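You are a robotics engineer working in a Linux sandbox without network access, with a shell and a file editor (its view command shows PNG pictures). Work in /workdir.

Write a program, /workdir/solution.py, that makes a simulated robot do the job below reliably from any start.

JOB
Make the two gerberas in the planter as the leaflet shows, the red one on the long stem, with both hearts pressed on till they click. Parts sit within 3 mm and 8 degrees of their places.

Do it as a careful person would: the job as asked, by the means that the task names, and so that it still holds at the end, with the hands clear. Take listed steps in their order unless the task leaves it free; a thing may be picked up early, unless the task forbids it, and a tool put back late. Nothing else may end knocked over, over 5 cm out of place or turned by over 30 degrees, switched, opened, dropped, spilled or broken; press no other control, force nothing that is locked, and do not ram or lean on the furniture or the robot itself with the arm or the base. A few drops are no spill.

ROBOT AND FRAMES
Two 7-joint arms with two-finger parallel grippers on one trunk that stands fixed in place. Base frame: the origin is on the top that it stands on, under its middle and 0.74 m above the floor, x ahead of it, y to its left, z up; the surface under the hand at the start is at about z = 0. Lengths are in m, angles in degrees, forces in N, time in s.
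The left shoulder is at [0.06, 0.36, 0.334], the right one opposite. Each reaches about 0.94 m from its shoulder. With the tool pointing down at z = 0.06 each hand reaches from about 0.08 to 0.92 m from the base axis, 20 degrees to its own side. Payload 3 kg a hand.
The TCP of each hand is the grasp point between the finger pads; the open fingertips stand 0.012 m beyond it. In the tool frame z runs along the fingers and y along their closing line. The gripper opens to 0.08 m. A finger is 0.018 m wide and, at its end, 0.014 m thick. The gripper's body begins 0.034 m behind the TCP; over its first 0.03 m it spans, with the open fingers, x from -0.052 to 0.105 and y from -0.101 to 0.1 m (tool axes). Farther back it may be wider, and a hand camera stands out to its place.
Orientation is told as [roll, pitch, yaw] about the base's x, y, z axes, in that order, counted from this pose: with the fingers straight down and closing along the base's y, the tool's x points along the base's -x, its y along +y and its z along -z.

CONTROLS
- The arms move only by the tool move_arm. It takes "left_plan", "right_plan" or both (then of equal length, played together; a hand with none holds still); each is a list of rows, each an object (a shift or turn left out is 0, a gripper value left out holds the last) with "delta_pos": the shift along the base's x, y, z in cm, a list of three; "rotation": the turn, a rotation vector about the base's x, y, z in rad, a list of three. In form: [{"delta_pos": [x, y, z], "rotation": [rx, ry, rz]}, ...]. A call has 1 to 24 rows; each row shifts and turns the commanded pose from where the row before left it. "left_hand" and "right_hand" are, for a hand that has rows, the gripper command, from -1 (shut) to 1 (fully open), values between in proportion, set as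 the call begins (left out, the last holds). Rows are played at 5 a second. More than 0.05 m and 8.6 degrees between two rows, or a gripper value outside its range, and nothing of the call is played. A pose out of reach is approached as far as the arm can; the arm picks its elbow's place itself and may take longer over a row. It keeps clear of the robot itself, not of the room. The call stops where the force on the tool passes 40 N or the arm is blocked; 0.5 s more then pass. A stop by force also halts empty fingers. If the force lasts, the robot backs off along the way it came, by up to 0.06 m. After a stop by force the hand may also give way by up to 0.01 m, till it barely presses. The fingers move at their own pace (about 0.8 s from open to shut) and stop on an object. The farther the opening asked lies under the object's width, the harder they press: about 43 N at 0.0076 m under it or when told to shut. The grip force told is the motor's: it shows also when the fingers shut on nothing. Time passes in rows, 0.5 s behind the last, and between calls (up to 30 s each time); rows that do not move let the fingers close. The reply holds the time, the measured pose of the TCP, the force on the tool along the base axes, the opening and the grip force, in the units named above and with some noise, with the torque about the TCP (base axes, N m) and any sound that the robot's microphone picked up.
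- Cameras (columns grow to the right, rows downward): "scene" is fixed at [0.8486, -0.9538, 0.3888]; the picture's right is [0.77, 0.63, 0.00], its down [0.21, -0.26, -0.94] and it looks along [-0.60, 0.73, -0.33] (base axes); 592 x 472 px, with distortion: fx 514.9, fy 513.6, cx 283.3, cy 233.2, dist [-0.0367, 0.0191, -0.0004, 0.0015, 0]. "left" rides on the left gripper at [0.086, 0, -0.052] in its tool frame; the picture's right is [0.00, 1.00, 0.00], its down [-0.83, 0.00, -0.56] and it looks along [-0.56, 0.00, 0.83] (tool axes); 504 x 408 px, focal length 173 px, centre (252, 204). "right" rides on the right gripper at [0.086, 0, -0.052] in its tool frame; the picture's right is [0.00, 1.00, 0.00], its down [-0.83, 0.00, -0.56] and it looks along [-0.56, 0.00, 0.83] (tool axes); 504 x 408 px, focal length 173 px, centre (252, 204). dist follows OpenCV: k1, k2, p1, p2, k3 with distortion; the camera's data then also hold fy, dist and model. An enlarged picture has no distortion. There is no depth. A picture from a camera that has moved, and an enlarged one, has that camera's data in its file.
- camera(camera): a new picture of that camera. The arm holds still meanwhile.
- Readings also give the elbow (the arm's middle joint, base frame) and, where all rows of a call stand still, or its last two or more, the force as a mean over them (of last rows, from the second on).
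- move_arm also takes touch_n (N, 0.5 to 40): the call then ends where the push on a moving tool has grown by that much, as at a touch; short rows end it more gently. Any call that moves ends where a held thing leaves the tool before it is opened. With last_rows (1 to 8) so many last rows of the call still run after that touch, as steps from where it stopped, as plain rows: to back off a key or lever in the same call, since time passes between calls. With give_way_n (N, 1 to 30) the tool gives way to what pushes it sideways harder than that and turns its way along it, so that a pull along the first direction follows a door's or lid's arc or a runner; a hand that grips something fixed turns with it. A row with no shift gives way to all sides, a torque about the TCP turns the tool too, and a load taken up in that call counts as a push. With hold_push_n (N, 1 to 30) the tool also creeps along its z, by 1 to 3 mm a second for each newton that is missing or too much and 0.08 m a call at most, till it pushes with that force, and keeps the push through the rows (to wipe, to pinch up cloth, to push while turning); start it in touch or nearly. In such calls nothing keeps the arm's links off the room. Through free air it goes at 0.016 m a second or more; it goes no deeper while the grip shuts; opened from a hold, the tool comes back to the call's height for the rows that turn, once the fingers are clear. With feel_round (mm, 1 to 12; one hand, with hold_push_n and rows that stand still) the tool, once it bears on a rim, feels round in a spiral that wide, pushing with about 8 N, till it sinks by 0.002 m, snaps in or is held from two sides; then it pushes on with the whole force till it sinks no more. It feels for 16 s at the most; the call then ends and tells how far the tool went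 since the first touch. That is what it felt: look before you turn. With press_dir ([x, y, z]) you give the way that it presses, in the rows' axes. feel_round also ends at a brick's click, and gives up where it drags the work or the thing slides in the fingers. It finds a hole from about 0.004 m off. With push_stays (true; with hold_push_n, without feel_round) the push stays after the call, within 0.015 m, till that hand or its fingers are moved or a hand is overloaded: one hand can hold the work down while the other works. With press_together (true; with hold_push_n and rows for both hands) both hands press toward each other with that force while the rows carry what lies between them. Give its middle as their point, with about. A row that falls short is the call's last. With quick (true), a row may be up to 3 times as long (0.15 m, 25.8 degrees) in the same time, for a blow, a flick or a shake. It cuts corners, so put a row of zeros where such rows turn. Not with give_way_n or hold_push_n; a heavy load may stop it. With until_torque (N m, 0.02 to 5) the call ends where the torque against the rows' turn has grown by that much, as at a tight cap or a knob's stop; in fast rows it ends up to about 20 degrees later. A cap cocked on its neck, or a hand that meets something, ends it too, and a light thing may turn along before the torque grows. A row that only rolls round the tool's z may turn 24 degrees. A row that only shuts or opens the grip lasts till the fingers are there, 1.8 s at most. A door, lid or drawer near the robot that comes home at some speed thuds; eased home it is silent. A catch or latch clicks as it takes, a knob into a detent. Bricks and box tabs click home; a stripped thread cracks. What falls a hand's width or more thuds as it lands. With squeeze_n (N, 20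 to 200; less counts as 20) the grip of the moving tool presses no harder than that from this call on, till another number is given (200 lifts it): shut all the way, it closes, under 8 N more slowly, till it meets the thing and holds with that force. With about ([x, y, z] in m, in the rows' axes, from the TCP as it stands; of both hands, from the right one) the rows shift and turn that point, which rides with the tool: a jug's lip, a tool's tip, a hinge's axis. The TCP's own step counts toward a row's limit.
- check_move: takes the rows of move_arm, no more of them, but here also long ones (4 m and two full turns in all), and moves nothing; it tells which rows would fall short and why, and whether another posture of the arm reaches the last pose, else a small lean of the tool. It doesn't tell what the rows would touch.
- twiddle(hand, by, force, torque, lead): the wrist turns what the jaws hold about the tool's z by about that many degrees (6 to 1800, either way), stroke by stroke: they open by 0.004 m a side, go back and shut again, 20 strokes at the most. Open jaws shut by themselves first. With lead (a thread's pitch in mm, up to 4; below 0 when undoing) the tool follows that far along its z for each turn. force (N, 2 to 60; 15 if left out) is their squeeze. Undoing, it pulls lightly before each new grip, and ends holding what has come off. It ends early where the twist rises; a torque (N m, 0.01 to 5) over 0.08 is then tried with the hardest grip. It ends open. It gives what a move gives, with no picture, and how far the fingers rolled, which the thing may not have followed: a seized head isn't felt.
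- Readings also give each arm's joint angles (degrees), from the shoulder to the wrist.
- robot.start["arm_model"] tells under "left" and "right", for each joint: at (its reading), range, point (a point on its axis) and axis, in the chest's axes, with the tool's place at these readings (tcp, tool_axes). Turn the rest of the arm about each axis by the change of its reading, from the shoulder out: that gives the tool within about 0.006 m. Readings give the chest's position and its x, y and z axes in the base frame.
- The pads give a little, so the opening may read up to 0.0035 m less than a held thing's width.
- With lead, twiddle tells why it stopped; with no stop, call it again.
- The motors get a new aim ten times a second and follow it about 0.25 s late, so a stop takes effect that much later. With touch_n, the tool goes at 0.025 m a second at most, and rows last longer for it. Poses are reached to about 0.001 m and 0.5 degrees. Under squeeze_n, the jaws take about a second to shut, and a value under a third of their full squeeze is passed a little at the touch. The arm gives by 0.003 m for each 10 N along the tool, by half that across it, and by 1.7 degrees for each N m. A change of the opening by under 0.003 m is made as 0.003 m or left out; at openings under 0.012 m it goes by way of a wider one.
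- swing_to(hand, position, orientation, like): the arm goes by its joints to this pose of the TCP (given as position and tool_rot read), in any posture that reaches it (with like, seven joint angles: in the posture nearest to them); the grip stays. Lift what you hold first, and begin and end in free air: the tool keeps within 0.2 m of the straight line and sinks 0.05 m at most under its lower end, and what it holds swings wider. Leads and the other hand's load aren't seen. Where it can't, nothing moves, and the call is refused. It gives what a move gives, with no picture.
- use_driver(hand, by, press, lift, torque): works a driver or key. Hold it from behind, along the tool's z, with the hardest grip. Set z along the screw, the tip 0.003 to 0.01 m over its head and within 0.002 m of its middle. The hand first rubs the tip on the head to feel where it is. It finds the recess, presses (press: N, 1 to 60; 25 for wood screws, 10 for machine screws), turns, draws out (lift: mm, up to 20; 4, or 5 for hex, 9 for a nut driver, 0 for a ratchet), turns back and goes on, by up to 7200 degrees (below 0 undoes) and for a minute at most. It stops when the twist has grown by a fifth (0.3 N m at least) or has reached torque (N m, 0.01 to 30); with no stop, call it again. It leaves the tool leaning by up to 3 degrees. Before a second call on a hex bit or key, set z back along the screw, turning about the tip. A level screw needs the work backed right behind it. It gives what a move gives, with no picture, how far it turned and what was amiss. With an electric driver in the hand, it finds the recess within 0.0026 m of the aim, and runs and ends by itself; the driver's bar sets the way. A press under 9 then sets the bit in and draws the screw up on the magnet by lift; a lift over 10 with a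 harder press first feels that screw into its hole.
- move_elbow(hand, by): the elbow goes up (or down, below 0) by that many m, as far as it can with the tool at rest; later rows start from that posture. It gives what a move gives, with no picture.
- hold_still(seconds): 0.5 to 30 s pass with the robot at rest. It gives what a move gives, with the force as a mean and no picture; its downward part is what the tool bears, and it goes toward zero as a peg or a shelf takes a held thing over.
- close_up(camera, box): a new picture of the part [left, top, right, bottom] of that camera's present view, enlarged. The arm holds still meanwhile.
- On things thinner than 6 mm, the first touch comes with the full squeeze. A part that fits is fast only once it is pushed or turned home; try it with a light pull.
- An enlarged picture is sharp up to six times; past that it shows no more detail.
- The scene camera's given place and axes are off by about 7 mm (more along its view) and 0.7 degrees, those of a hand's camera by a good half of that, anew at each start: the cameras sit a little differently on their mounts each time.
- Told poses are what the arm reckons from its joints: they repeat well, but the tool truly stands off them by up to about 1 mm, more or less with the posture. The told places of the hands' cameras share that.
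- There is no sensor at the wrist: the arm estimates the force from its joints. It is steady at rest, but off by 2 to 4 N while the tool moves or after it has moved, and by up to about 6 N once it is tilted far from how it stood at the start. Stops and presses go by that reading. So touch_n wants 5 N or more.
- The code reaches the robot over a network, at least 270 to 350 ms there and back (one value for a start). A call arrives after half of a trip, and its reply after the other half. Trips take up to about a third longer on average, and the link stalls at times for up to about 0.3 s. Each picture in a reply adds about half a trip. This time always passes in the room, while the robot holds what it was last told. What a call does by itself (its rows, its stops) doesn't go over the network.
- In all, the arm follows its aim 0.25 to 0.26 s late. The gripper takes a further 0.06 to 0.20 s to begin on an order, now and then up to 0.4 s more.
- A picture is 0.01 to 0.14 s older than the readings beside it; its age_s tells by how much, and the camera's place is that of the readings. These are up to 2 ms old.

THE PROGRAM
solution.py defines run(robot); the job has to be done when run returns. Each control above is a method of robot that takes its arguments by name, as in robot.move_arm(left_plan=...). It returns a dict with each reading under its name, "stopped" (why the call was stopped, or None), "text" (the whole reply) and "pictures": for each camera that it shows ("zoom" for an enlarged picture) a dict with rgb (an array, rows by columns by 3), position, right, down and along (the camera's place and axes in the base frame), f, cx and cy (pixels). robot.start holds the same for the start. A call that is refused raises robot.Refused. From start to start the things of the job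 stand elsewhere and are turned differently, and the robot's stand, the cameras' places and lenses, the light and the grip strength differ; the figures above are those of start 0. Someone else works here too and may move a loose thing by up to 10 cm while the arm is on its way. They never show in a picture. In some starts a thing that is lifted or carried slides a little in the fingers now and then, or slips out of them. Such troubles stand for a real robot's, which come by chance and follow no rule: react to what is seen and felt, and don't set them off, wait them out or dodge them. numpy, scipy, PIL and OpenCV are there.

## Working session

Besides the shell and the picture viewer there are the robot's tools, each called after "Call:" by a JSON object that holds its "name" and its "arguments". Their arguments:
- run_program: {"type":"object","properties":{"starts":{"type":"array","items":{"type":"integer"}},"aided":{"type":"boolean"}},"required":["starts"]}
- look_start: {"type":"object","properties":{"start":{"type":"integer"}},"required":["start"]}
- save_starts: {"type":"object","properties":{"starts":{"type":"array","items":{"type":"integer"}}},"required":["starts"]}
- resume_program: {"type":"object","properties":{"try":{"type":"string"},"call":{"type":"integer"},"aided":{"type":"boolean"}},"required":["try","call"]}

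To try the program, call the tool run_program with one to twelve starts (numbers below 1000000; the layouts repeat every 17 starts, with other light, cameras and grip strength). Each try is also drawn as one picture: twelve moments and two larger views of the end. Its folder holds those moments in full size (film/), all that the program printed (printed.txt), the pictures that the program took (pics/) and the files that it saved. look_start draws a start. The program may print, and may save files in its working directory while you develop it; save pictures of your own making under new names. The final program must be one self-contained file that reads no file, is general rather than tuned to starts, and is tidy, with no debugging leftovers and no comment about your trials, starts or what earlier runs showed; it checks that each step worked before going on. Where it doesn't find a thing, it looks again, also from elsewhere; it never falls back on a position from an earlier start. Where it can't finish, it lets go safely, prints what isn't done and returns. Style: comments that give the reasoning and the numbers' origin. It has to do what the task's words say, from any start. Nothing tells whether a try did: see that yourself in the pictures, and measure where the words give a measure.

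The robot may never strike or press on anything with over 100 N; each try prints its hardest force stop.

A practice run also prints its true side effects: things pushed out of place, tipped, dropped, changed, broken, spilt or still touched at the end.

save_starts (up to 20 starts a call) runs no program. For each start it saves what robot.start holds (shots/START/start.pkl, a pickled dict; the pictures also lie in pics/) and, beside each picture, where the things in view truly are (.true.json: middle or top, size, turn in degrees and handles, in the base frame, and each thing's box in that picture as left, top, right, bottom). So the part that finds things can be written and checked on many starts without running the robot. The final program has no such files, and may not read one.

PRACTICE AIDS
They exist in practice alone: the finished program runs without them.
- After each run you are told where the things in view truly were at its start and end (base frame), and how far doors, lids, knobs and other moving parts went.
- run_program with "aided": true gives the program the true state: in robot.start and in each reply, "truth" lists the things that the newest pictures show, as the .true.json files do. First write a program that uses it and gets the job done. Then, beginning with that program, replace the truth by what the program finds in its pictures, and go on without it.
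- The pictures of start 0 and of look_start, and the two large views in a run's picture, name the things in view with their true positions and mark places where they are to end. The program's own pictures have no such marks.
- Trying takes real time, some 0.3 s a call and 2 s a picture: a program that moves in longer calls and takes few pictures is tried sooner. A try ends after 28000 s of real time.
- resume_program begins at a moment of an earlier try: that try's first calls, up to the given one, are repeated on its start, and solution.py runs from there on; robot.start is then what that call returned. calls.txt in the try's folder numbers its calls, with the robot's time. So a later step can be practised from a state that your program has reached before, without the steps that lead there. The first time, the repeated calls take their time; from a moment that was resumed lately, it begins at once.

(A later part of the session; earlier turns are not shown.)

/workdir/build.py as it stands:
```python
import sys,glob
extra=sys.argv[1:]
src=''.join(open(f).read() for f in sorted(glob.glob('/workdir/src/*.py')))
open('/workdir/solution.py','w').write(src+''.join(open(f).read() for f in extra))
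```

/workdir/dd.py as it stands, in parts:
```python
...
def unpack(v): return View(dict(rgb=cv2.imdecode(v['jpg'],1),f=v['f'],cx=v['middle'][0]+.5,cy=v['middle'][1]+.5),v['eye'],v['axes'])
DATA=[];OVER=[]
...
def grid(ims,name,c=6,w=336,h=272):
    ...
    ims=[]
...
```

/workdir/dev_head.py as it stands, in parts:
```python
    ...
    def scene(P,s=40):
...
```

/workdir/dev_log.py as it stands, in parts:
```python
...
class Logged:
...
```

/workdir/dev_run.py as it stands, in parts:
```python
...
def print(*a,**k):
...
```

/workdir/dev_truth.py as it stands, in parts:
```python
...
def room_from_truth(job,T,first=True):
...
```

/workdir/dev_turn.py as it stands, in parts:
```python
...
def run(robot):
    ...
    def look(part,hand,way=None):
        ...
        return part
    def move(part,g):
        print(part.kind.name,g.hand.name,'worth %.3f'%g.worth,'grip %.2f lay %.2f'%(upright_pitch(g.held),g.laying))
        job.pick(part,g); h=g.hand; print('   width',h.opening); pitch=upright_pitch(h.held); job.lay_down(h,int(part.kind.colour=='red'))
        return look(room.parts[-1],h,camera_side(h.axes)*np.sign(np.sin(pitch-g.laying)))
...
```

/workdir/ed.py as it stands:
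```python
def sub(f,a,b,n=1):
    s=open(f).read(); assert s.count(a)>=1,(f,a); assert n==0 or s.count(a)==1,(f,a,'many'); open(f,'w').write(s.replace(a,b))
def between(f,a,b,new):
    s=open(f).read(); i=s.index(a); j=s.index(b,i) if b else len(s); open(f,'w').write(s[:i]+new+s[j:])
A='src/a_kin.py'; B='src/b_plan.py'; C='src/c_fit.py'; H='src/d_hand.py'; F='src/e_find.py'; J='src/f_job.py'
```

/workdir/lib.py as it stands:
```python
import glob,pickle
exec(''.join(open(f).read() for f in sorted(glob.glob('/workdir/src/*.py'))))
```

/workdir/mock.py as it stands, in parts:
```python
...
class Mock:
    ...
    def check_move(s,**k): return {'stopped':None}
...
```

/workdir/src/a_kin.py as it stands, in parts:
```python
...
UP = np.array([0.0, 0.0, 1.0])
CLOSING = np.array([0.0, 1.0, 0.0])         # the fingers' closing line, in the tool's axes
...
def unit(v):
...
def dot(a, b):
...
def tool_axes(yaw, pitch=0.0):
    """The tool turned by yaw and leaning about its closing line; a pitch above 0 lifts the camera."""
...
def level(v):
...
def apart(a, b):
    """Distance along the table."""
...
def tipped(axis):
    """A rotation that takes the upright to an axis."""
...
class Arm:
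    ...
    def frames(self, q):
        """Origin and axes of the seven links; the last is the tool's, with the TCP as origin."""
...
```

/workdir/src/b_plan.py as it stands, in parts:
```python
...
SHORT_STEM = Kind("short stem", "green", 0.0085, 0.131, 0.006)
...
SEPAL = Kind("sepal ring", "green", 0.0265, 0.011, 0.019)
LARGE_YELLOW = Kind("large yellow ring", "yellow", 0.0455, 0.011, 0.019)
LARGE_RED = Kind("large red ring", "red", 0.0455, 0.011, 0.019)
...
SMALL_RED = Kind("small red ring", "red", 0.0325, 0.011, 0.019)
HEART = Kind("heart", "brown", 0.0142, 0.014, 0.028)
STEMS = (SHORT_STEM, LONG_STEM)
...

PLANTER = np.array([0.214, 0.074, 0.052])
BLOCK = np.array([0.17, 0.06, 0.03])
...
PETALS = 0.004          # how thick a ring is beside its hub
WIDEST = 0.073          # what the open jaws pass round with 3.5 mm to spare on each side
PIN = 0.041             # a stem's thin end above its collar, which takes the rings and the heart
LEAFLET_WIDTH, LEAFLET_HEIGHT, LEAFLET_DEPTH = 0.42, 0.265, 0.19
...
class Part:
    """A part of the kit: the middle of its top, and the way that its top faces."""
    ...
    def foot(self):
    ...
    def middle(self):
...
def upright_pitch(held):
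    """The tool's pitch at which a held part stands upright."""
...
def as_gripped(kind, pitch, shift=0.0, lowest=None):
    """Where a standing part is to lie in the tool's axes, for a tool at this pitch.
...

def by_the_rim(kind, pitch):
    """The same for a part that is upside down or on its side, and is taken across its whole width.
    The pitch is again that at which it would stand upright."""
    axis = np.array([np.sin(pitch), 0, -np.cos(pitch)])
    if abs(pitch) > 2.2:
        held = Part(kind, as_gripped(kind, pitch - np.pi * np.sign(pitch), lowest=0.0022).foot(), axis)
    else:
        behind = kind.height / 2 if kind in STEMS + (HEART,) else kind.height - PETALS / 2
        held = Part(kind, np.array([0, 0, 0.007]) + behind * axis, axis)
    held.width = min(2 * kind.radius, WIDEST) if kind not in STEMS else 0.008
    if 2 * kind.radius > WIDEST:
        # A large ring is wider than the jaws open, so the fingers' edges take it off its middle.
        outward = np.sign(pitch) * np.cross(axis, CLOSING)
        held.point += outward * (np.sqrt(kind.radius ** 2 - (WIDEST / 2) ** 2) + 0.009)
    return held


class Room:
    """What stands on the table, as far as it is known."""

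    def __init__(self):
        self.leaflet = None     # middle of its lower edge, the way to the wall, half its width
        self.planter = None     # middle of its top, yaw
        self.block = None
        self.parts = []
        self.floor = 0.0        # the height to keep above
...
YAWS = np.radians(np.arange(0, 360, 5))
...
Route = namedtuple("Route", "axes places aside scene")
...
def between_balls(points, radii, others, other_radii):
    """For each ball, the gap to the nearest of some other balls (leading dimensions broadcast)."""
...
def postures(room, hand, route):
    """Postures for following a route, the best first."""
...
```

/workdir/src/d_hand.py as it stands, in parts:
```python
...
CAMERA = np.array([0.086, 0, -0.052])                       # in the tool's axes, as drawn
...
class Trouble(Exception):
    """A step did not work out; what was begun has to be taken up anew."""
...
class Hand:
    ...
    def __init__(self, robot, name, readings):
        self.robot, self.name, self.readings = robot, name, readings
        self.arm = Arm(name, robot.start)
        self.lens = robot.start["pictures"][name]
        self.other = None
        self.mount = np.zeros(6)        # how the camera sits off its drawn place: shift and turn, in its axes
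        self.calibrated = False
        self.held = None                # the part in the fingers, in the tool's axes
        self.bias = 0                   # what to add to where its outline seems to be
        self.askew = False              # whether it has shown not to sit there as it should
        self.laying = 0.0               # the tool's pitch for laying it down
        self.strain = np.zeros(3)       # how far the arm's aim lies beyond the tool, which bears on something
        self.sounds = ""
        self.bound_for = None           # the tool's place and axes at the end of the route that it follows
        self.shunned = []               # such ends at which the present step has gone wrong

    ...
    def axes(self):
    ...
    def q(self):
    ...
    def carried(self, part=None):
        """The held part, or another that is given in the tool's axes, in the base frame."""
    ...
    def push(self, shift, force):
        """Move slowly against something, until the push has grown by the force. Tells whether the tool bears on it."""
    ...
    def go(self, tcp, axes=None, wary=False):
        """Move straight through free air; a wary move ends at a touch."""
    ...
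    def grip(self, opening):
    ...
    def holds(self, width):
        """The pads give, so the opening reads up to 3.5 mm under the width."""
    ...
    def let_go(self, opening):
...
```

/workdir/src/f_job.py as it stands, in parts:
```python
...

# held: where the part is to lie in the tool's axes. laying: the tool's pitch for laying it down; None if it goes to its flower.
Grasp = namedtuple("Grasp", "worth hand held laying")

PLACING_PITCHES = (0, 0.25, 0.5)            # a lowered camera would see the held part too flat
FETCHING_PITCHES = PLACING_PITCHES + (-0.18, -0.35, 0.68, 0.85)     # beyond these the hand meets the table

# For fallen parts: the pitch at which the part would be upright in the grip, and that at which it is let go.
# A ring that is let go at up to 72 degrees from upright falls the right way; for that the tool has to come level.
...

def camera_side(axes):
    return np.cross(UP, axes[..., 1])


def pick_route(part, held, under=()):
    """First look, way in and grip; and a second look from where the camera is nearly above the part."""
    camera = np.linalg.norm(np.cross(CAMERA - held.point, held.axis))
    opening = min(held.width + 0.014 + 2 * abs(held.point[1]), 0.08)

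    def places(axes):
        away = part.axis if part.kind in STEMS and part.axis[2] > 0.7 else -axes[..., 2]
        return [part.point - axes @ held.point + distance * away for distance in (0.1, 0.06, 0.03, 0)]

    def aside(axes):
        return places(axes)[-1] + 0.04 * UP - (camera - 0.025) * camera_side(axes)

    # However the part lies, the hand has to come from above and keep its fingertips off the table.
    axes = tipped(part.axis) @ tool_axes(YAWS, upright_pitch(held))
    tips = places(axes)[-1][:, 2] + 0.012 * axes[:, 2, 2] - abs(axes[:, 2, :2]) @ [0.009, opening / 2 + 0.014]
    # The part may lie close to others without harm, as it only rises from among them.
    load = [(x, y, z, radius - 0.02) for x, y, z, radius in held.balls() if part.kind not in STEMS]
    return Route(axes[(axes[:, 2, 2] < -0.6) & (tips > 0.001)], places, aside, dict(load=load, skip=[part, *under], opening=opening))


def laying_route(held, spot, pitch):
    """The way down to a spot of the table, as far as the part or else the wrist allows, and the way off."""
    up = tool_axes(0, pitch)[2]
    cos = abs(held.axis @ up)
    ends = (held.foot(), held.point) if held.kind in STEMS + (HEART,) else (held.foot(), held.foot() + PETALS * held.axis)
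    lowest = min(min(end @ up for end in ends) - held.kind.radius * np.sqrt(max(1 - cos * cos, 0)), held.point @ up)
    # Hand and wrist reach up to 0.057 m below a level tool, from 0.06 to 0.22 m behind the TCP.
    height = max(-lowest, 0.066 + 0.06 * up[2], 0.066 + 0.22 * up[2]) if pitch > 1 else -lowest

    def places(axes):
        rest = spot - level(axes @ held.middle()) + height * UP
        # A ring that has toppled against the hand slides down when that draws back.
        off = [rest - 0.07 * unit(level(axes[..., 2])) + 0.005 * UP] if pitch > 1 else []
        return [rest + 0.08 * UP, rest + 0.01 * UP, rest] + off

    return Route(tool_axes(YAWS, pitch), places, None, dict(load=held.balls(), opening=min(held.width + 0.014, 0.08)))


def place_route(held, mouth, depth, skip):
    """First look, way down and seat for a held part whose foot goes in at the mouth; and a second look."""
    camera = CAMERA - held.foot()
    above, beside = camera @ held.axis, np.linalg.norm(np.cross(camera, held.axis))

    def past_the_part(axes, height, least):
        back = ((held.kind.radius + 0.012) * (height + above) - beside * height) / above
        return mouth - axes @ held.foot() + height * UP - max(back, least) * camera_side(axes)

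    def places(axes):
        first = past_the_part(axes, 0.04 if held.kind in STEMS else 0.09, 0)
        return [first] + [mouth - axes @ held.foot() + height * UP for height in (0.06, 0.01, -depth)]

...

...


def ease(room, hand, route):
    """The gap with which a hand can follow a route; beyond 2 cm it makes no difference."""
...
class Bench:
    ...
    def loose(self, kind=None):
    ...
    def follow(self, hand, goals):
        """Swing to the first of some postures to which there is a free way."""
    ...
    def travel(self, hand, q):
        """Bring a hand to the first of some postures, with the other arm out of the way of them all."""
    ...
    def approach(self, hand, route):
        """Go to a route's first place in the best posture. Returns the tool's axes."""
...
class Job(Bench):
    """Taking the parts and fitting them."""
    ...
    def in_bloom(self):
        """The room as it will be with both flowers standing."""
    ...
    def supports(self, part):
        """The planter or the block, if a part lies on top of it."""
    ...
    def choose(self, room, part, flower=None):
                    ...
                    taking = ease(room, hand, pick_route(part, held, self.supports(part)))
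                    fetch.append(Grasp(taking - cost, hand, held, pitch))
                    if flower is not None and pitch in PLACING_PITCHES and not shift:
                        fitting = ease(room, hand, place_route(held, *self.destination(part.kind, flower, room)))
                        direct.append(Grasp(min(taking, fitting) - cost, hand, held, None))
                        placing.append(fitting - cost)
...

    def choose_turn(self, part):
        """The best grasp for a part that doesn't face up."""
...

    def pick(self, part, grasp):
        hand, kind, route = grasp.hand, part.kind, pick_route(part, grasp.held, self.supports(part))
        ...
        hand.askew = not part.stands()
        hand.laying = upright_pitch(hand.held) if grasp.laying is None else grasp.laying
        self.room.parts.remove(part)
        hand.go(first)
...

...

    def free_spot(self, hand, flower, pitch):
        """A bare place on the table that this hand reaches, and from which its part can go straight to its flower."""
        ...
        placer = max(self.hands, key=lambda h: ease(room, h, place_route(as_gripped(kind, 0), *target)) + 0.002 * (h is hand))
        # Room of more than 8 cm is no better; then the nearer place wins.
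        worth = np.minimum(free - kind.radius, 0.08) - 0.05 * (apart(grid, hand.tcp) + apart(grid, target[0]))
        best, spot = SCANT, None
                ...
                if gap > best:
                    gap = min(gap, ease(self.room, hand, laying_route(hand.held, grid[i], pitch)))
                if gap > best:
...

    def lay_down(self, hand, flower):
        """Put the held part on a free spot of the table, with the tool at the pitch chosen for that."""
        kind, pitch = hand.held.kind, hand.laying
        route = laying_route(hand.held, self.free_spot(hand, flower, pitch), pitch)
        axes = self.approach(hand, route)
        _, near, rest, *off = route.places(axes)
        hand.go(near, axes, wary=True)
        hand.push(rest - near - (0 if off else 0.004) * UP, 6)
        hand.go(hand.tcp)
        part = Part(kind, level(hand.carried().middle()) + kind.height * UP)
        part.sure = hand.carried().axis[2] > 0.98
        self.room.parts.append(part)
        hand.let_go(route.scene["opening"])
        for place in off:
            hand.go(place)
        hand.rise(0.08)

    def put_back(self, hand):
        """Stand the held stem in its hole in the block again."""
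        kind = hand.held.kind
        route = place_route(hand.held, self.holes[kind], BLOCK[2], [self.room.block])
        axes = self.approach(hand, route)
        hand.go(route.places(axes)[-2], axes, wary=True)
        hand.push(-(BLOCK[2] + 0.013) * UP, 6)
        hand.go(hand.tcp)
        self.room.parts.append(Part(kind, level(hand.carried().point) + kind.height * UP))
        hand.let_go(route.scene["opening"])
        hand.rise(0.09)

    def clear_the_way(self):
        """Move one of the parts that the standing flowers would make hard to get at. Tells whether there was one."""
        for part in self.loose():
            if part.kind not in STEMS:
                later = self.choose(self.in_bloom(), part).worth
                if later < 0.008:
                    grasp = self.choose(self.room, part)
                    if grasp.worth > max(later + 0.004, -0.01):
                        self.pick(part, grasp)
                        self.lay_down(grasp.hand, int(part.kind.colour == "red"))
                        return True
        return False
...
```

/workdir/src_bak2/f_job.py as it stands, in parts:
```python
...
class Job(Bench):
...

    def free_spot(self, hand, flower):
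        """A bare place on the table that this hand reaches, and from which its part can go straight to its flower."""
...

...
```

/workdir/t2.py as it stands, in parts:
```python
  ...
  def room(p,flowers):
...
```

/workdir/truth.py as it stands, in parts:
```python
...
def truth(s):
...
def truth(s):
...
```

```bash
cd /workdir; for r in 40 39; do grep -n "pick\|close_on\|lay_down" runs/027_start$r/log.txt | grep -v "check_move\|swing" | sed 's/^[0-9]*://; s/ q=\[[^]]*\]//; s/ [0-9]*s move_arm//; s/t=[0-9.]* //; s/the force on the tool changed by as much as was asked.*/touch/' | tail -n $([ $r = 40 ] && echo 30 || echo 28) | cut -c1-190; echo; done
```

```text
201 right go<lay_down<move [0.4159,0.0056,0.0747] [1.3,88.7,-68.6] F[1.2,1.6,4.1] w=0.0173  
202 right push<lay_down<move [0.4158,0.0056,0.065] [1.9,88.7,-68.0] F[1.4,0.1,3.6] w=0.0173  
203 right go<lay_down<move [0.4159,0.0055,0.0651] [1.7,88.7,-68.2] F[1.4,0.3,3.6] w=0.0173  
204 right grip<let_go<lay_down [0.4159,0.0055,0.0651] [1.6,88.7,-68.3] F[1.5,0.3,3.4] w=0.0333  
205 right go<lay_down<move [0.4399,-0.0596,0.0698] [0.7,88.6,-69.2] F[0.9,0.6,2.7] w=0.0333  
206 right go<rise<lay_down [0.4397,-0.0596,0.1505] [-0.7,88.5,-70.6] F[2.7,-0.9,2.1] w=0.0333  
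218 right grip<pick<move [0.4179,0.0287,0.2981] [-0.1,0.0,15.1] F[-1.6,-0.7,-0.2] w=0.08  
222 right go<pick<move [0.4069,0.0159,0.1043] [31.7,-18.3,99.3] F[0.2,-0.5,1.1] w=0.08  
223 right go<pick<move [0.3911,0.0215,0.0802] [32.2,-18.3,99.2] F[0.6,0.1,1.8] w=0.08  
224 right grip<close_on_rim<pick [0.3911,0.0214,0.0801] [32.1,-18.3,99.2] F[0.6,0.5,1.8] w=0.0  
225 right grip<pick<move [0.3911,0.0214,0.0801] [32.1,-18.3,99.2] F[0.5,0.2,1.7] w=0.08  
226 right go<pick<move [0.4473,0.0028,0.1612] [32.1,-18.3,99.2] F[-0.6,0.2,1.9] w=0.08  
227 right grip<pick<move [0.4477,0.0031,0.1609] [32.1,-18.3,99.2] F[-0.5,0.5,2.4] w=0.042  
231 378s close_up right look_at<measure<pick #65  
233 right go<measure<pick [0.1929,-0.2551,0.0574] [-0.2,48.5,39.8] F[-0.8,1.8,1.8] w=0.042  
234 382s close_up right look_at<measure<pick #66  
235 right go<pick<move [0.221,-0.232,0.0366] [0.1,49.1,40.0] F[-0.8,-0.3,0.8] w=0.042  
236 right go<pick<move [0.203,-0.2464,0.018] [0.1,49.1,40.0] F[0.4,-0.2,1.7] w=0.042  
237 right go<settle<pick [0.204,-0.2459,0.0171] [0.1,49.1,40.0] F[-0.1,0.3,1.4] w=0.042  
238 right go<settle<pick [0.2027,-0.2452,0.017] [0.0,49.0,40.0] F[-0.4,-0.1,1.2] w=0.042  
239 right go<settle<pick [0.2033,-0.2468,0.017] [0.1,49.0,40.1] F[-0.9,0.5,1.1] w=0.042  
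240 right go<settle<pick [0.203,-0.2455,0.018] [0.1,49.0,40.0] F[-0.7,0.6,1.1] w=0.042  
242 right grip<close_in_sight<pick [0.2031,-0.2456,0.018] [0.1,49.1,40.1] F[-0.6,0.9,1.4] w=0.0262  
244 right go<pick<move [0.2612,-0.1977,0.0836] [0.1,49.0,40.0] F[-1.1,0.2,0.3] w=0.0262  
249 right go<lay_down<move [0.4438,-0.0914,0.0345] [-0.2,-21.6,64.8] F[0.5,-0.6,2.6] w=0.0262  
250 right push<lay_down<move [0.4437,-0.0919,0.0244] [-0.2,-21.6,64.8] F[0.6,0.2,2.3] w=0.0262 stopped in row 8 (right hand): touch
251 right go<lay_down<move [0.4437,-0.0919,0.0243] [-0.2,-21.6,64.8] F[0.9,0.2,2.4] w=0.0262  
252 right grip<let_go<lay_down [0.4437,-0.0919,0.0243] [-0.2,-21.6,64.8] F[0.9,0.3,2.5] w=0.0423  
253 right go<rise<lay_down [0.443,-0.0925,0.104] [-0.3,-21.5,64.8] F[-0.2,-0.1,0.7] w=0.0423  
263 right grip<pick<move [0.3128,-0.051,0.1879] [0.1,-0.2,-29.9] F[-0.3,1.3,0.7] w=0.042  

142 right grip<close_in_sight<pick [0.6087,-0.2557,0.0194] [-0.2,-19.8,80.0] F[-0.3,-0.2,-0.6] w=0.0176  
144 right go<pick<move [0.6027,-0.29,0.1138] [-0.1,-19.8,80.0] F[-1.1,-1.3,-1.7] w=0.0176  
148 right go<lay_down<move [0.4857,-0.1289,0.0736] [3.0,88.7,-57.1] F[-1.6,0.5,0.0] w=0.0176  
149 right push<lay_down<move [0.4859,-0.1288,0.0639] [3.2,88.7,-56.9] F[-0.7,-0.2,-0.9] w=0.0176  
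150 right go<lay_down<move [0.486,-0.1288,0.0641] [3.3,88.7,-56.8] F[-0.9,0.0,-1.1] w=0.0176  
151 right grip<let_go<lay_down [0.486,-0.1288,0.0641] [3.1,88.7,-56.9] F[-0.8,0.0,-1.0] w=0.0326  
152 right go<lay_down<move [0.5214,-0.1896,0.0704] [2.7,88.7,-57.4] F[0.9,-0.5,-1.1] w=0.0326  
153 right go<rise<lay_down [0.5221,-0.1899,0.1499] [-1.7,88.7,-61.9] F[-0.4,0.7,-2.9] w=0.0326  
164 right grip<pick<move [0.5545,-0.1733,0.2975] [0.0,0.1,-15.0] F[-0.1,-1.5,0.8] w=0.0801  
167 right go<pick<move [0.5012,-0.1941,0.0478] [-1.9,-8.0,90.4] F[-1.0,-0.2,0.7] w=0.0801  
168 right go<pick<move [0.5013,-0.1899,0.0182] [-1.9,-8.0,90.4] F[-0.4,-0.2,-1.1] w=0.0801  
169 right grip<close_on_rim<pick [0.5013,-0.19,0.0182] [-1.9,-8.0,90.4] F[-0.5,-0.3,-1.2] w=0.0  
170 right grip<pick<move [0.5012,-0.19,0.0181] [-1.9,-8.0,90.4] F[-0.6,-0.2,-1.1] w=0.0801  
171 right go<pick<move [0.4984,-0.2037,0.1174] [-1.9,-8.0,90.4] F[0.4,-0.6,-1.3] w=0.0801  
172 right grip<pick<move [0.4986,-0.2037,0.1173] [-1.9,-8.0,90.4] F[0.4,-0.6,-1.2] w=0.042  
176 277s close_up right look_at<measure<pick #58  
178 right go<measure<pick [0.4778,-0.197,0.0567] [-0.1,48.7,-100.2] F[-2.3,-0.5,-2.5] w=0.042  
179 282s close_up right look_at<measure<pick #59  
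180 right go<pick<move [0.4834,-0.2398,0.0378] [0.0,48.6,-100.1] F[-2.1,1.5,-1.6] w=0.042  
181 right go<pick<move [0.4867,-0.2178,0.0171] [0.0,48.7,-100.2] F[-0.1,-0.6,-1.3] w=0.042  
183 right grip<close_in_sight<pick [0.4866,-0.2178,0.0171] [0.0,48.6,-100.1] F[-0.2,-0.8,-1.4] w=0.0262  
185 right go<pick<move [0.4739,-0.2922,0.0831] [0.0,48.6,-100.1] F[-2.2,0.7,-0.9] w=0.0262  
198 right go<lay_down<move [0.1127,-0.0822,0.0353] [-0.1,-21.8,-169.9] F[2.2,-1.9,0.0] w=0.0262  
199 right push<lay_down<move [0.1133,-0.0826,0.0246] [-0.1,-21.9,-170.0] F[1.9,-3.1,2.0] w=0.0262 stopped in row 8 (right hand): touch
200 right go<lay_down<move [0.1131,-0.0827,0.0246] [-0.1,-21.9,-169.9] F[1.0,-2.4,0.3] w=0.0262  
201 right grip<let_go<lay_down [0.1131,-0.0827,0.0245] [-0.1,-21.9,-169.9] F[0.7,-2.5,-0.3] w=0.0422  
202 right go<rise<lay_down [0.1127,-0.0834,0.0447] [0.0,-21.8,-169.9] F[1.2,0.2,-0.2] w=0.0422  {'right hand out of reach, approached as far as the arm can': "row 1 (row 1: the arm would mee
203 right go<rise<lay_down [0.1126,-0.0829,0.0445] [-0.1,-21.9,-169.9] F[0.8,-0.7,0.1] w=0.0422  {'right hand out of reach, approached as far as the arm can': "row 1 (row 1: the arm would me
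```

```bash
cd /workdir; ls runs/027_start39 runs/027_start39/film; sed -n 200,215p runs/027_start39/log.txt | cut -c1-600 | grep "would"; python3 - <<'E'
from dd import *
from truth import truth
for t in truth(0):
    if 'ring' in t['name'] or 'heart' in t['name']: print(t['name'],t['size'])
ims=[]
for i in range(15,len(DATA)):
    d=DATA[i]; print(i,d['kind'],d['truth']['tilt'])
    for v in d['views']: ims.append(unpack(v).rgb)
grid(ims,'g1.png')
E
```

```text
runs/027_start39:
calls.txt
drop.pkl
film
film.png
log.txt
pics
printed.txt
solution.py

runs/027_start39/film:
00_0s.png
01_31s.png
02_53s.png
03_78s.png
04_99s.png
05_128s.png
06_152s.png
07_186s.png
08_213s.png
09_266s.png
10_309s.png
11_379s.png
202 357s move_arm right go<rise<lay_down t=378.0 [0.1127,-0.0834,0.0447] [0.0,-21.8,-169.9] F[1.2,0.2,-0.2] w=0.0422 q=[153,-53,-113,162,-70,40,-80]  {'right hand out of reach, approached as far as the arm can': "row 1 (row 1: the arm would meet the robot's body; short by 0.007 m and 0.0 degrees)"}
203 358s move_arm right go<rise<lay_down t=379.0 [0.1126,-0.0829,0.0445] [-0.1,-21.9,-169.9] F[0.8,-0.7,0.1] w=0.0422 q=[153,-53,-113,162,-70,40,-80]  {'right hand out of reach, approached as far as the arm can': "row 1 (row 1: the arm would meet the robot's body; short by 0.03 m and 0.0 degrees)"}
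green sepal ring [0.053, 0.051, 0.011]
large red petal ring [0.091, 0.087, 0.011]
small red petal ring [0.065, 0.061, 0.011]
green sepal ring [0.053, 0.051, 0.011]
large yellow petal ring [0.091, 0.087, 0.011]
small yellow petal ring [0.065, 0.061, 0.011]
brown flower heart [0.028, 0.028, 0.014]
brown flower heart [0.028, 0.028, 0.014]
15 small red ring 0
16 sepal ring 0
17 large yellow ring 176
18 small red ring 0
19 sepal ring 180
20 sepal ring 0
21 large yellow ring 90
22 heart 180
```

View /workdir/g1.png

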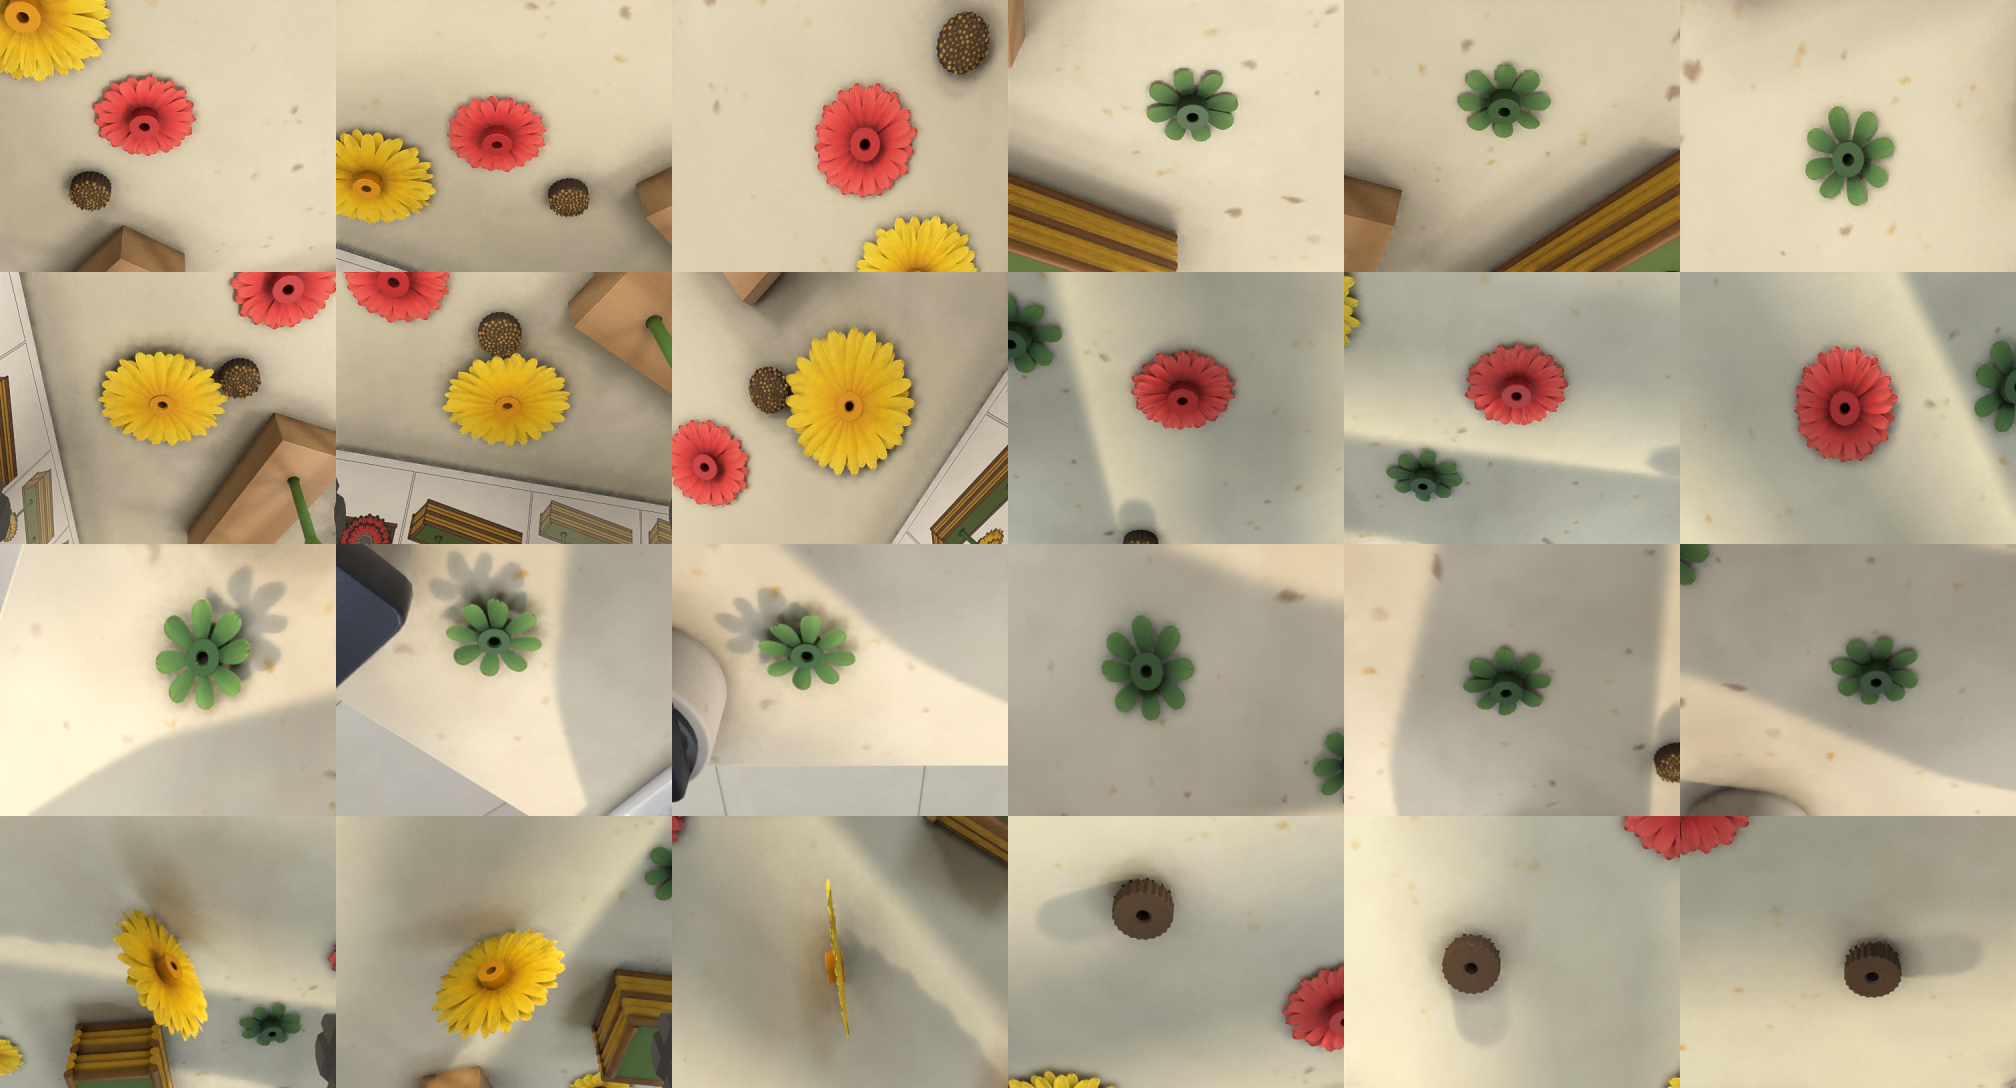

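```bash
cd /workdir; cat > dev_x.py <<'E'

def note(*a): print(*a,file=LOG[0].file,flush=True)
LOG=[]
def run(robot):
    L=Logged(robot); LOG.append(L); job=Job(L); room_from_truth(job,robot.start['truth']); room=job.room; room.floor=.2
    a,b=job.hands; P=np.array([.35,0,.45])
    def level_axes(z): 
        return tipped(-z)@tool_axes(YAWS)
    za=np.array([0,-1.,0])
    ra=Route(level_axes(za),lambda ax:[P-.1*za,P],None,dict(opening=.03))
    ra=ra._replace(axes=ra.axes[ra.axes[:,2,0]>.99])
    rb=Route(level_axes(-za),lambda ax:[P+.12*za,P+.05*za],None,dict(opening=.042)); rb=rb._replace(axes=rb.axes[abs(rb.axes[:,2,1])>.999])
    wa,wb=postures(room,a,ra)[0],postures(room,b,rb)[0]; print(wa.gap,wb.gap,np.degrees(wa.q[0]).round(),np.degrees(wb.q[0]).round())
    job.travel(a,wa.q); a.go(P); print(job.follow(b,wb.q[:1]))
    for oa,ob in ((.028,.042),(.052,.033),(.076,.033),(.028,.06),(.028,.08)):
        a.grip(oa); b.grip(ob)
        r=robot.check_move(right_plan=[dict(delta_pos=[0,6,0])]+[dict(delta_pos=[0,.3,0])]*22)
        print(oa,ob,(a.tcp-b.tcp).round(3),r['text'][:260])
    robot.camera(camera='scene')
E
python3 build.py dev_truth.py dev_log.py dev_x.py
```

```text
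(no output)
```

Call:
{"name": "run_program", "arguments": {"starts": [40], "aided": true}}

```text
start 40: the program ran to its end; ended at 33 s after 24 calls; force stops 0; side effects: none; picture: runs/028_start40/film.png
truly, at the start (base frame, m): stick planter middle [0.178, 0.099, 0.026], turned -9.0 degrees; long green stem middle [0.379, 0.311, 0.083], turned 17.0 degrees; green sepal ring middle [0.431, 0.079, 0.006], turned 108.0 degrees; large red petal ring middle [0.344, 0.482, 0.006], turned 13.0 degrees; small red petal ring middle [0.353, -0.175, 0.006], turned -68.0 degrees; short green stem middle [0.408, 0.215, 0.066], turned 17.0 degrees; green sepal ring middle [0.245, -0.044, 0.006], turned -161.0 degrees; large yellow petal ring middle [0.405, -0.017, 0.006], turned -175.0 degrees; small yellow petal ring middle [0.272, 0.214, 0.006], turned 127.0 degrees; brown flower heart middle [0.119, 0.228, 0.007], turned -49.0 degrees; brown flower heart middle [0.199, -0.25, 0.007], turned 85.0 degrees; pen pot middle [0.69, -0.398, 0.049], turned -76.0 degrees; leaflet middle [0.664, 0.119, 0.133], turned -91.0 degrees; stem block middle [0.393, 0.263, 0.015], turned -73.0 degrees
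truly, at the end (base frame, m): stick planter middle [0.178, 0.099, 0.026], turned -9.0 degrees; long green stem middle [0.379, 0.311, 0.083], turned 17.0 degrees; green sepal ring middle [0.431, 0.079, 0.006], turned 108.0 degrees; large red petal ring middle [0.344, 0.482, 0.006], turned 13.0 degrees; small red petal ring middle [0.353, -0.175, 0.006], turned -68.0 degrees; short green stem middle [0.408, 0.215, 0.066], turned 17.0 degrees; green sepal ring middle [0.245, -0.044, 0.006], turned -161.0 degrees; large yellow petal ring middle [0.405, -0.017, 0.006], turned -175.0 degrees; small yellow petal ring middle [0.272, 0.214, 0.006], turned 127.0 degrees; brown flower heart middle [0.119, 0.228, 0.007], turned -49.0 degrees; brown flower heart middle [0.199, -0.25, 0.007], turned 85.0 degrees
0.06 0.06 [-85. -77.  53. 167. -55.  16. -69.] [ 77. -75. -51. 167.  57.  24. -17.]
True
0.028 0.042 [-0.001  0.12  -0.   ] every row is in reach
0.052 0.033 [-0.001  0.12  -0.   ] every row is in reach
0.076 0.033 [-0.001  0.12  -0.   ] every row is in reach
0.028 0.06 [-0.001  0.12  -0.   ] every row is in reach
0.028 0.08 [-0.001  0.12  -0.   ] every row is in reach
```

```bash
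cd /workdir; sed -n 195,199p runs/027_start39/log.txt | cut -c1-200; cat > x1.py <<'E'
from ed import *
between(B,'def by_the_rim','class Room:','''def by_the_rim(kind, pitch):
    """The same for a part that is upside down or on its side, and is taken across its whole width.
    The pitch is again that at which it would stand upright."""
    axis, lean = np.array([np.sin(pitch), 0, -np.cos(pitch)]), pitch - np.pi * np.sign(pitch)
    if abs(pitch) > UPSIDE_DOWN:
        held = Part(kind, as_gripped(kind, lean, lowest=0.0022).foot(), axis)
    else:
        behind = kind.height / 2 if kind in STEMS + (HEART,) else kind.height - PETALS / 2
        held = Part(kind, np.array([0, 0, 0.0075]) + behind * axis, axis)
    held.width = 0.008 if kind in STEMS else min(2 * kind.radius, JAWS)
    if held.width == JAWS:
        # A large ring is wider than the jaws. It is wedged between their edges, with its middle 16 mm beyond these.
        held.point += 0.024 * np.cross(axis, CLOSING) * np.sign((lean or 1) if abs(pitch) > UPSIDE_DOWN else pitch)
    return held


''')
sub(B,"WIDEST = 0.073          # what the open jaws pass round with 3.5 mm to spare on each side\n","")
sub(B,"PLANTER = np.array","JAWS = 0.08\nUPSIDE_DOWN = 2.2       # rad; in a grip beyond this angle, no pitch of the tool sets a part on its foot\n\nPLANTER = np.array")
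between(J,'# held: where the part is to lie','PLACING_PITCHES =','''# held: where the part is to lie in the tool's axes. direct: whether it can then go straight to its flower.
Grasp = namedtuple("Grasp", "worth hand held direct")

''')
between(J,'# For fallen parts:','def camera_side','''# Grips for fallen parts, the best first, as pitches at which the part would stand upright.
RIM_PITCHES = (np.pi, -2.89, 2.94, -2.64, 2.79, -2.29, 1.2, -0.9, 1.57, -1.2)
SHAFT_PITCHES = (-1.57, -1.75, -1.35, -2.05, -1.05, 1.57, 1.75, 1.35)


''')
between(J,'def pick_route','def place_route','''def pick_route(part, held, under=()):
    """First look, way in and grip; and a second look from where the camera is nearly above the part."""
    camera = np.linalg.norm(np.cross(CAMERA - held.point, held.axis))
    opening = min(held.width + 0.014 + 2 * abs(held.point[1]), JAWS)

    def places(axes):
        grip = part.point - axes @ held.point
        away = part.axis if part.kind in STEMS and part.axis[2] > 0.7 else -axes[..., 2]
        if held.width < JAWS:
            return [grip + distance * away for distance in (0.1, 0.06, 0.03, 0)]
        # The jaws come down where the ring is narrower than they are, and slide on to it.
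        off = grip - part.point
        off = 0.014 * unit(off - part.axis * dot(off, part.axis)[..., None])
        return [grip + off + distance * away for distance in (0.1, 0.05, 0)] + [grip]

    def aside(axes):
        return places(axes)[-1] + 0.04 * UP - (camera - 0.025) * camera_side(axes)

    # However the part lies, the hand has to come from above and keep its fingertips off the table.
    axes = tipped(part.axis) @ tool_axes(YAWS, upright_pitch(held))
    tips = places(axes)[-1][:, 2] + 0.012 * axes[:, 2, 2] - abs(axes[:, 2, :2]) @ [0.009, opening / 2 + 0.014]
    # The part may lie close to others without harm, as it only rises from among them.
    load = [(x, y, z, radius - 0.02) for x, y, z, radius in held.balls() if part.kind not in STEMS]
    return Route(axes[(axes[:, 2, 2] < -0.6) & (tips > 0.001)], places, aside, dict(load=load, skip=[part, *under], opening=opening))


def laying_route(held, spot):
    """The way down to a spot of the table, with the part as nearly upright as may be; or else lying flat."""
    pitch = upright_pitch(held)
    if held.kind in STEMS or abs(pitch) > UPSIDE_DOWN:
        pitch -= np.sign(pitch) * (np.pi / 2 if held.kind in STEMS else np.pi)
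    pitch = np.clip(pitch, min(FETCHING_PITCHES), max(FETCHING_PITCHES))
    up = tool_axes(0, pitch)[2]
    lowest = min(held.point @ up, held.foot() @ up - held.kind.radius * np.linalg.norm(np.cross(held.axis, up)))

    def places(axes):
        return [spot - level(axes @ held.middle()) + (height - lowest) * UP for height in (0.08, 0.01, 0)]

    return Route(tool_axes(YAWS, pitch), places, None, dict(load=held.balls(), opening=min(held.width + 0.014, JAWS)))


def passing_route(part, held, distances):
    """The way of either hand to a part that is passed from one to the other in free air."""
    def places(axes):
        return [part.point - axes @ held.point - distance * axes[..., 2] for distance in distances]

    return Route(tipped(part.axis) @ tool_axes(YAWS[::6], upright_pitch(held)), places, None, dict(opening=JAWS))


''')
sub(J,"fetch.append(Grasp(taking - cost, hand, held, pitch))","fetch.append(Grasp(taking - cost, hand, held, False))")
sub(J,"hand, held, None))","hand, held, True))")
between(J,'    def choose_turn','    def pick(','''    def choose_fallen(self, part):
        """The best grasp for a part that doesn't face up."""
        grips = [by_the_rim(part.kind, pitch) for pitch in (SHAFT_PITCHES if part.kind in STEMS else RIM_PITCHES)]
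        return max((Grasp(min(ease(self.room, hand, pick_route(part, held, self.supports(part))), 0.01) - 0.0003 * rank, hand, held, False)
                    for rank, held in enumerate(grips) for hand in self.hands), key=lambda grasp: grasp.worth)

''')
sub(J,"        hand.laying = upright_pitch(hand.held) if grasp.laying is None else grasp.laying\n","")
sub(H,"        self.laying = 0.0               # the tool's pitch for laying it down\n","")
sub(J,"def free_spot(self, hand, flower, pitch):","def free_spot(self, hand, flower):")
sub(J,"laying_route(hand.held, grid[i], pitch)","laying_route(hand.held, grid[i])")
between(J,'    def lay_down(','    def put_back','''    def lay_down(self, hand, flower):
        """Put the held part on a free spot of the table."""
        kind, route = hand.held.kind, laying_route(hand.held, self.free_spot(hand, flower))
        axes = self.approach(hand, route)
        first, near, _ = route.places(axes)
        hand.go(near, axes, wary=True)
        hand.push(-0.015 * UP, 6)
        hand.go(hand.tcp)
        part = hand.carried()
        if kind not in STEMS:
            part = Part(kind, level(part.middle()) + kind.height * UP)
        part.sure = kind not in STEMS and hand.carried().axis[2] > 0.98
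        self.room.parts.append(part)
        hand.let_go(route.scene["opening"])
        hand.go(first)

    def meeting(self, giver, held):
        """Postures for the two hands, facing each other with their fingers crosswise, to pass a part; or None."""
        taker, best, found = giver.other, 0.012, None
        toward = unit(taker.arm.shoulder - giver.arm.shoulder)
        for x, z in ((0.4, 0.45), (0.3, 0.6), (0.3, 0.42), (0.42, 0.6), (0.22, 0.65)):
            for lean in ((0, 0, 0), (0, 0, 0.7), (0.6, 0, 0), (-0.6, 0, 0), (0, 0, -0.5), (0, 0, 1.7)):
                part = Part(held.kind, (x, 0, z), unit(toward + lean))
                ours, theirs = (postures(self.room, hand, passing_route(part, grip, distances))[:40]
                                for hand, grip, distances in ((giver, giver.held, [0]), (taker, held, [0.1, 0.05, 0])))
                pairs = [(one, two) for one in ours for two in theirs
                         if abs(one.axes[:, 1] @ two.axes[:, 1]) < 0.1 or held.kind in STEMS]
                for one, two in sorted(pairs, key=lambda pair: -pair[0].worth - pair[1].worth)[:20]:
                    balls = [hand.arm.balls(q) for hand, q in ((giver, one.q), (taker, two.q[-1:]))]
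                    between = between_balls(*[x for middles, radii, link in balls for x in (middles[0, link < 7], radii[link < 7])])
                    gap = min(one.gap, two.gap, between.min())
                    if gap > best:
                        best, found = gap, (one, two)
                if best > 0.025:
                    return found
        return found

    def hand_over(self, giver):
        """Pass a part that is held the wrong way up to the other hand, which takes it from its top. Tells whether it could."""
        taker, kind = giver.other, giver.held.kind
        # The two arms' reckonings differ by up to 2 mm, so the fingertips stay that much farther from the petals.
        held = as_gripped(kind, 0, lowest=0.0035 if kind is HEART else PETALS + 0.0022)
        ways = self.meeting(giver, held)
        if ways is None:
            return False
        taker.grip(kind.width + 0.014)
        self.travel(giver, ways[0].q)
        axes = ways[1].axes
        giver.go(giver.arm.frames(ways[0].q[0])[6][0], ways[0].axes)
        if not self.follow(taker, ways[1].q[:1]):
            raise Trouble(f"no free way for the {taker.name} arm")
        grip = giver.carried().point - axes @ held.point
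        try:
            taker.go(grip - 0.025 * axes[:, 2], axes)
            taker.go(grip, wary=True)
            taker.grip(0)
            if not taker.holds(kind.width):
                raise Trouble(f"the {taker.name} hand missed the {kind.name}")
            giver.let_go(min(giver.held.width + 0.02, JAWS))
            taker.held, taker.askew = held, True
        finally:
            if not taker.held:
                taker.grip(kind.width + 0.014)
            taker.go(grip - (0.14 if kind in STEMS else 0.1) * axes[:, 2])
        return True

''')
sub('dev_turn.py',"def move(part,g):","def move(part,g,over=False):")
between('dev_turn.py',"        print(part.kind.name,g.hand.name",None,'''        print(part.kind.name,g.hand.name,'worth %.3f'%g.worth,'grip %.2f'%upright_pitch(g.held))
        job.pick(part,g); h=g.hand; print('   width',h.opening)
        if job.hand_over(h): h=h.other; print('   handed',h.opening,h.tcp)
        job.lay_down(h,int(part.kind.colour=='red'))
        return look(room.parts[-1],h)
    def flip(part,hand):
        # upright part by its rim, then let go upside down
        job.pick(part,Grasp(0,hand,as_gripped(part.kind,0),False)); spot=job.free_spot(hand,0)
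        r=Route(tool_axes(YAWS,1.75),lambda a:[spot+.13*UP],None,dict(load=hand.load())); g=hand.other
        held=hand.held; hand.held=Part(held.kind,held.foot(),-held.axis)
        take=by_the_rim(part.kind,np.pi); take=Part(part.kind,take.foot(),-take.axis); take.width=by_the_rim(part.kind,np.pi).width
        ways=job.meeting(hand,take); g.grip(min(take.width+.014,.08)); job.travel(hand,ways[0].q); hand.go(hand.arm.frames(ways[0].q[0])[6][0],ways[0].axes); job.follow(g,ways[1].q[:1])
        axes=ways[1].axes; grip=hand.carried().point-axes@take.point; off=grip-hand.carried().point; off-=axes[:,2]*(off@axes[:,2]); off=off*.55*(take.width==JAWS)
        g.go(grip+off-.025*axes[:,2],axes); g.go(grip+off,wary=True); g.go(grip-off*.15,wary=True); g.grip(0); hand.let_go(.04); take.width=g.opening; g.held=take; print('   flip width',g.opening)
        g.go(grip-.1*axes[:,2]); job.lay_down(g,0); return look(room.parts[-1],g)
    for kind in (LARGE_YELLOW,SMALL_RED,HEART,SEPAL,LARGE_RED):
        try:
            w,_,hand,part=max((ease(room,h,pick_route(p,as_gripped(kind,0))),rng.random(),h,p) for h in job.hands for p in job.loose(kind))
            part=flip(part,hand)
            for _ in range(2):
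                if part and part.axis[2]<.7:
                    g=job.choose_fallen(part); held=by_the_rim(kind,RIM_PITCHES[rng.integers(5)])
                    if ease(room,g.hand,pick_route(part,held))>.005: g=g._replace(held=held)
                    part=move(part,g)
        except Trouble as e:
            print('trouble',e)
            for h in job.hands:
                if h.held: h.let_go(.08)
''')
E
python3 x1.py; cat > q9.py <<'E'
from mock import *
import sys
for s in map(int,sys.argv[1:]):
    m=Mock(s); job=Job(m); T=truth(s); room_from_truth(job,T); job.room.parts=job.in_bloom().parts; out=[]
    for kind,th in ((SEPAL,np.pi),(LARGE_RED,-2.64),(HEART,-2.29),(HEART,2.79),(SHORT_STEM,-1.57),(SHORT_STEM,1.57)):
        for h in job.hands:
            h.held=by_the_rim(kind,th); t0=time.time(); w=job.meeting(h,as_gripped(kind,0)); h.held=None
            out.append('%.0f/%.0fs'%(1000*min(w[0].gap,w[1].gap) if w else -1,time.time()-t0))
    print(s,*out)
E
python3 q9.py 0 1 2 3 4 5 6 7 8 9 10 11 12 13 14 15 16
```

```text
194 335s check_move right can_go<approach<lay_down  {'right hand would fall short': "row 1, 2, 3, 4 (row 1: the arm would meet the robot's body; short by 0.019 m and 0.0 degrees; another posture of th
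REFUSED swing_to it found no way there; nothing moved right [ 0.113 -0.083  0.105] [140. -58. -96. 165. -61.  52. -82.]
195 336s check_move right trace<swing<follow  
196 345s move_arm right trace<swing<follow t=368.0 [0.1128,-0.0833,0.1052] [-0.1,-21.7,-170.0] F[2.4,-3.6,0.7] w=0.0262 q=[139,-36,-88,169,-37,36,-99]  
197 346s check_move right can_go<approach<lay_down  
0 44/0s 29/1s 44/0s 60/0s 60/0s 60/0s 60/0s 60/0s 60/0s 42/0s -1/1s -1/1s
1 60/0s 13/1s 60/0s 60/0s 60/0s 25/0s 59/0s 25/0s 60/0s 38/0s -1/1s -1/1s
2 29/1s 44/0s 60/0s 43/0s 60/0s 60/0s 60/0s 60/0s 42/0s 60/0s -1/1s -1/1s
3 60/0s 17/1s 60/0s 60/0s 51/0s 60/0s 60/0s 60/0s 60/0s 32/0s -1/1s -1/1s
4 44/1s 60/1s 57/0s 60/0s 59/0s 58/0s 48/0s 56/0s 48/0s 60/0s -1/1s -1/1s
5 44/0s 29/1s 43/0s 60/0s 60/0s 60/0s 60/0s 60/0s 60/0s 42/0s -1/1s -1/1s
6 60/0s 60/0s 60/0s 60/0s 60/0s 60/0s 60/0s 60/0s 60/0s 60/0s -1/1s -1/1s
7 34/0s 50/1s 34/0s 60/0s 60/0s 60/0s 60/0s 60/0s 60/0s 55/0s -1/1s -1/1s
8 37/0s 42/1s 36/0s 60/0s 60/0s 60/0s 60/0s 60/0s 60/0s 50/0s -1/1s -1/1s
9 60/0s -1/1s 60/0s 39/0s 60/0s 43/0s 56/0s 43/0s 60/0s 32/0s -1/1s -1/1s
10 56/0s 21/1s 56/0s 60/0s 60/0s 60/0s 60/0s 60/0s 60/0s 26/0s -1/1s -1/1s
11 25/0s 41/1s 25/0s 60/0s 60/0s 60/0s 60/0s 52/0s 60/0s 46/0s -1/1s -1/1s
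12 37/1s 31/0s 60/0s 31/0s 60/0s 60/0s 56/0s 60/0s 45/0s 60/0s -1/1s -1/1s
13 38/0s 33/1s 37/0s 60/0s 60/0s 60/0s 60/0s 60/0s 60/0s 43/0s -1/1s -1/1s
14 60/0s 13/1s 60/0s 60/0s 59/0s 25/0s 60/0s 25/0s 60/0s 38/0s -1/1s -1/1s
15 50/0s 25/1s 50/0s 60/0s 60/0s 60/0s 60/0s 60/0s 60/0s 41/0s -1/1s -1/1s
16 -1/1s 60/0s 33/0s 60/0s 37/0s 60/0s 37/0s 57/0s 34/0s 60/0s -1/1s -1/1s
```

```bash
cd /workdir; cat > x1.py <<'E'
from ed import *
sub(J,"for x, z in ((0.4, 0.45), (0.3, 0.6), (0.3, 0.42), (0.42, 0.6), (0.22, 0.65)):","for x, z in ((0.4, 0.45), (0.3, 0.6), (0.3, 0.42), (0.42, 0.6), (0.22, 0.7), (0.33, 0.75), (0.2, 0.55)):")
sub(J,"(0, 0, -0.5), (0, 0, 1.7)):","(0, 0, -0.5), (0, 0, 1.7), (0, 0, -1.7)):")
sub(J,"passing_route(part, grip, distances))[:40]","passing_route(part, grip, distances))")
sub(J,"-pair[0].worth - pair[1].worth)[:20]","-pair[0].worth - pair[1].worth)[:40]")
sub(J,'''        # Room of more than 8 cm is no better; then the nearer place wins.
        worth = np.minimum(free - kind.radius, 0.08) - 0.05 * (apart(grid, hand.tcp) + apart(grid, target[0]))''','''        # Room of more than 8 cm is no better; then the nearer place wins, unless the arms have to fold up tight there.
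        worth = (np.minimum(free - kind.radius, 0.08) - 0.05 * (apart(grid, hand.tcp) + apart(grid, target[0]))
                 + 0.3 * np.minimum(grid[:, 0], 0.22))''')
E
python3 x1.py; python3 q9.py 1 3 9 14 16; python3 build.py dev_truth.py dev_log.py dev_turn.py
```

```text
1 60/0s 60/1s 60/0s 60/0s 60/0s 25/0s 59/0s 25/0s 60/0s 38/0s -1/1s -1/1s
3 60/0s 60/1s 60/0s 60/0s 51/0s 60/0s 60/0s 60/0s 60/0s 32/0s -1/1s -1/1s
9 60/0s 60/1s 60/0s 39/0s 49/0s 43/0s 56/0s 43/0s 60/0s 32/0s -1/1s -1/1s
14 60/0s 60/1s 60/0s 60/0s 59/0s 25/0s 60/0s 25/0s 60/0s 38/0s -1/1s -1/1s
16 60/1s 60/0s 33/0s 60/0s 37/0s 60/0s 37/0s 57/0s 34/0s 60/0s -1/1s -1/1s
```

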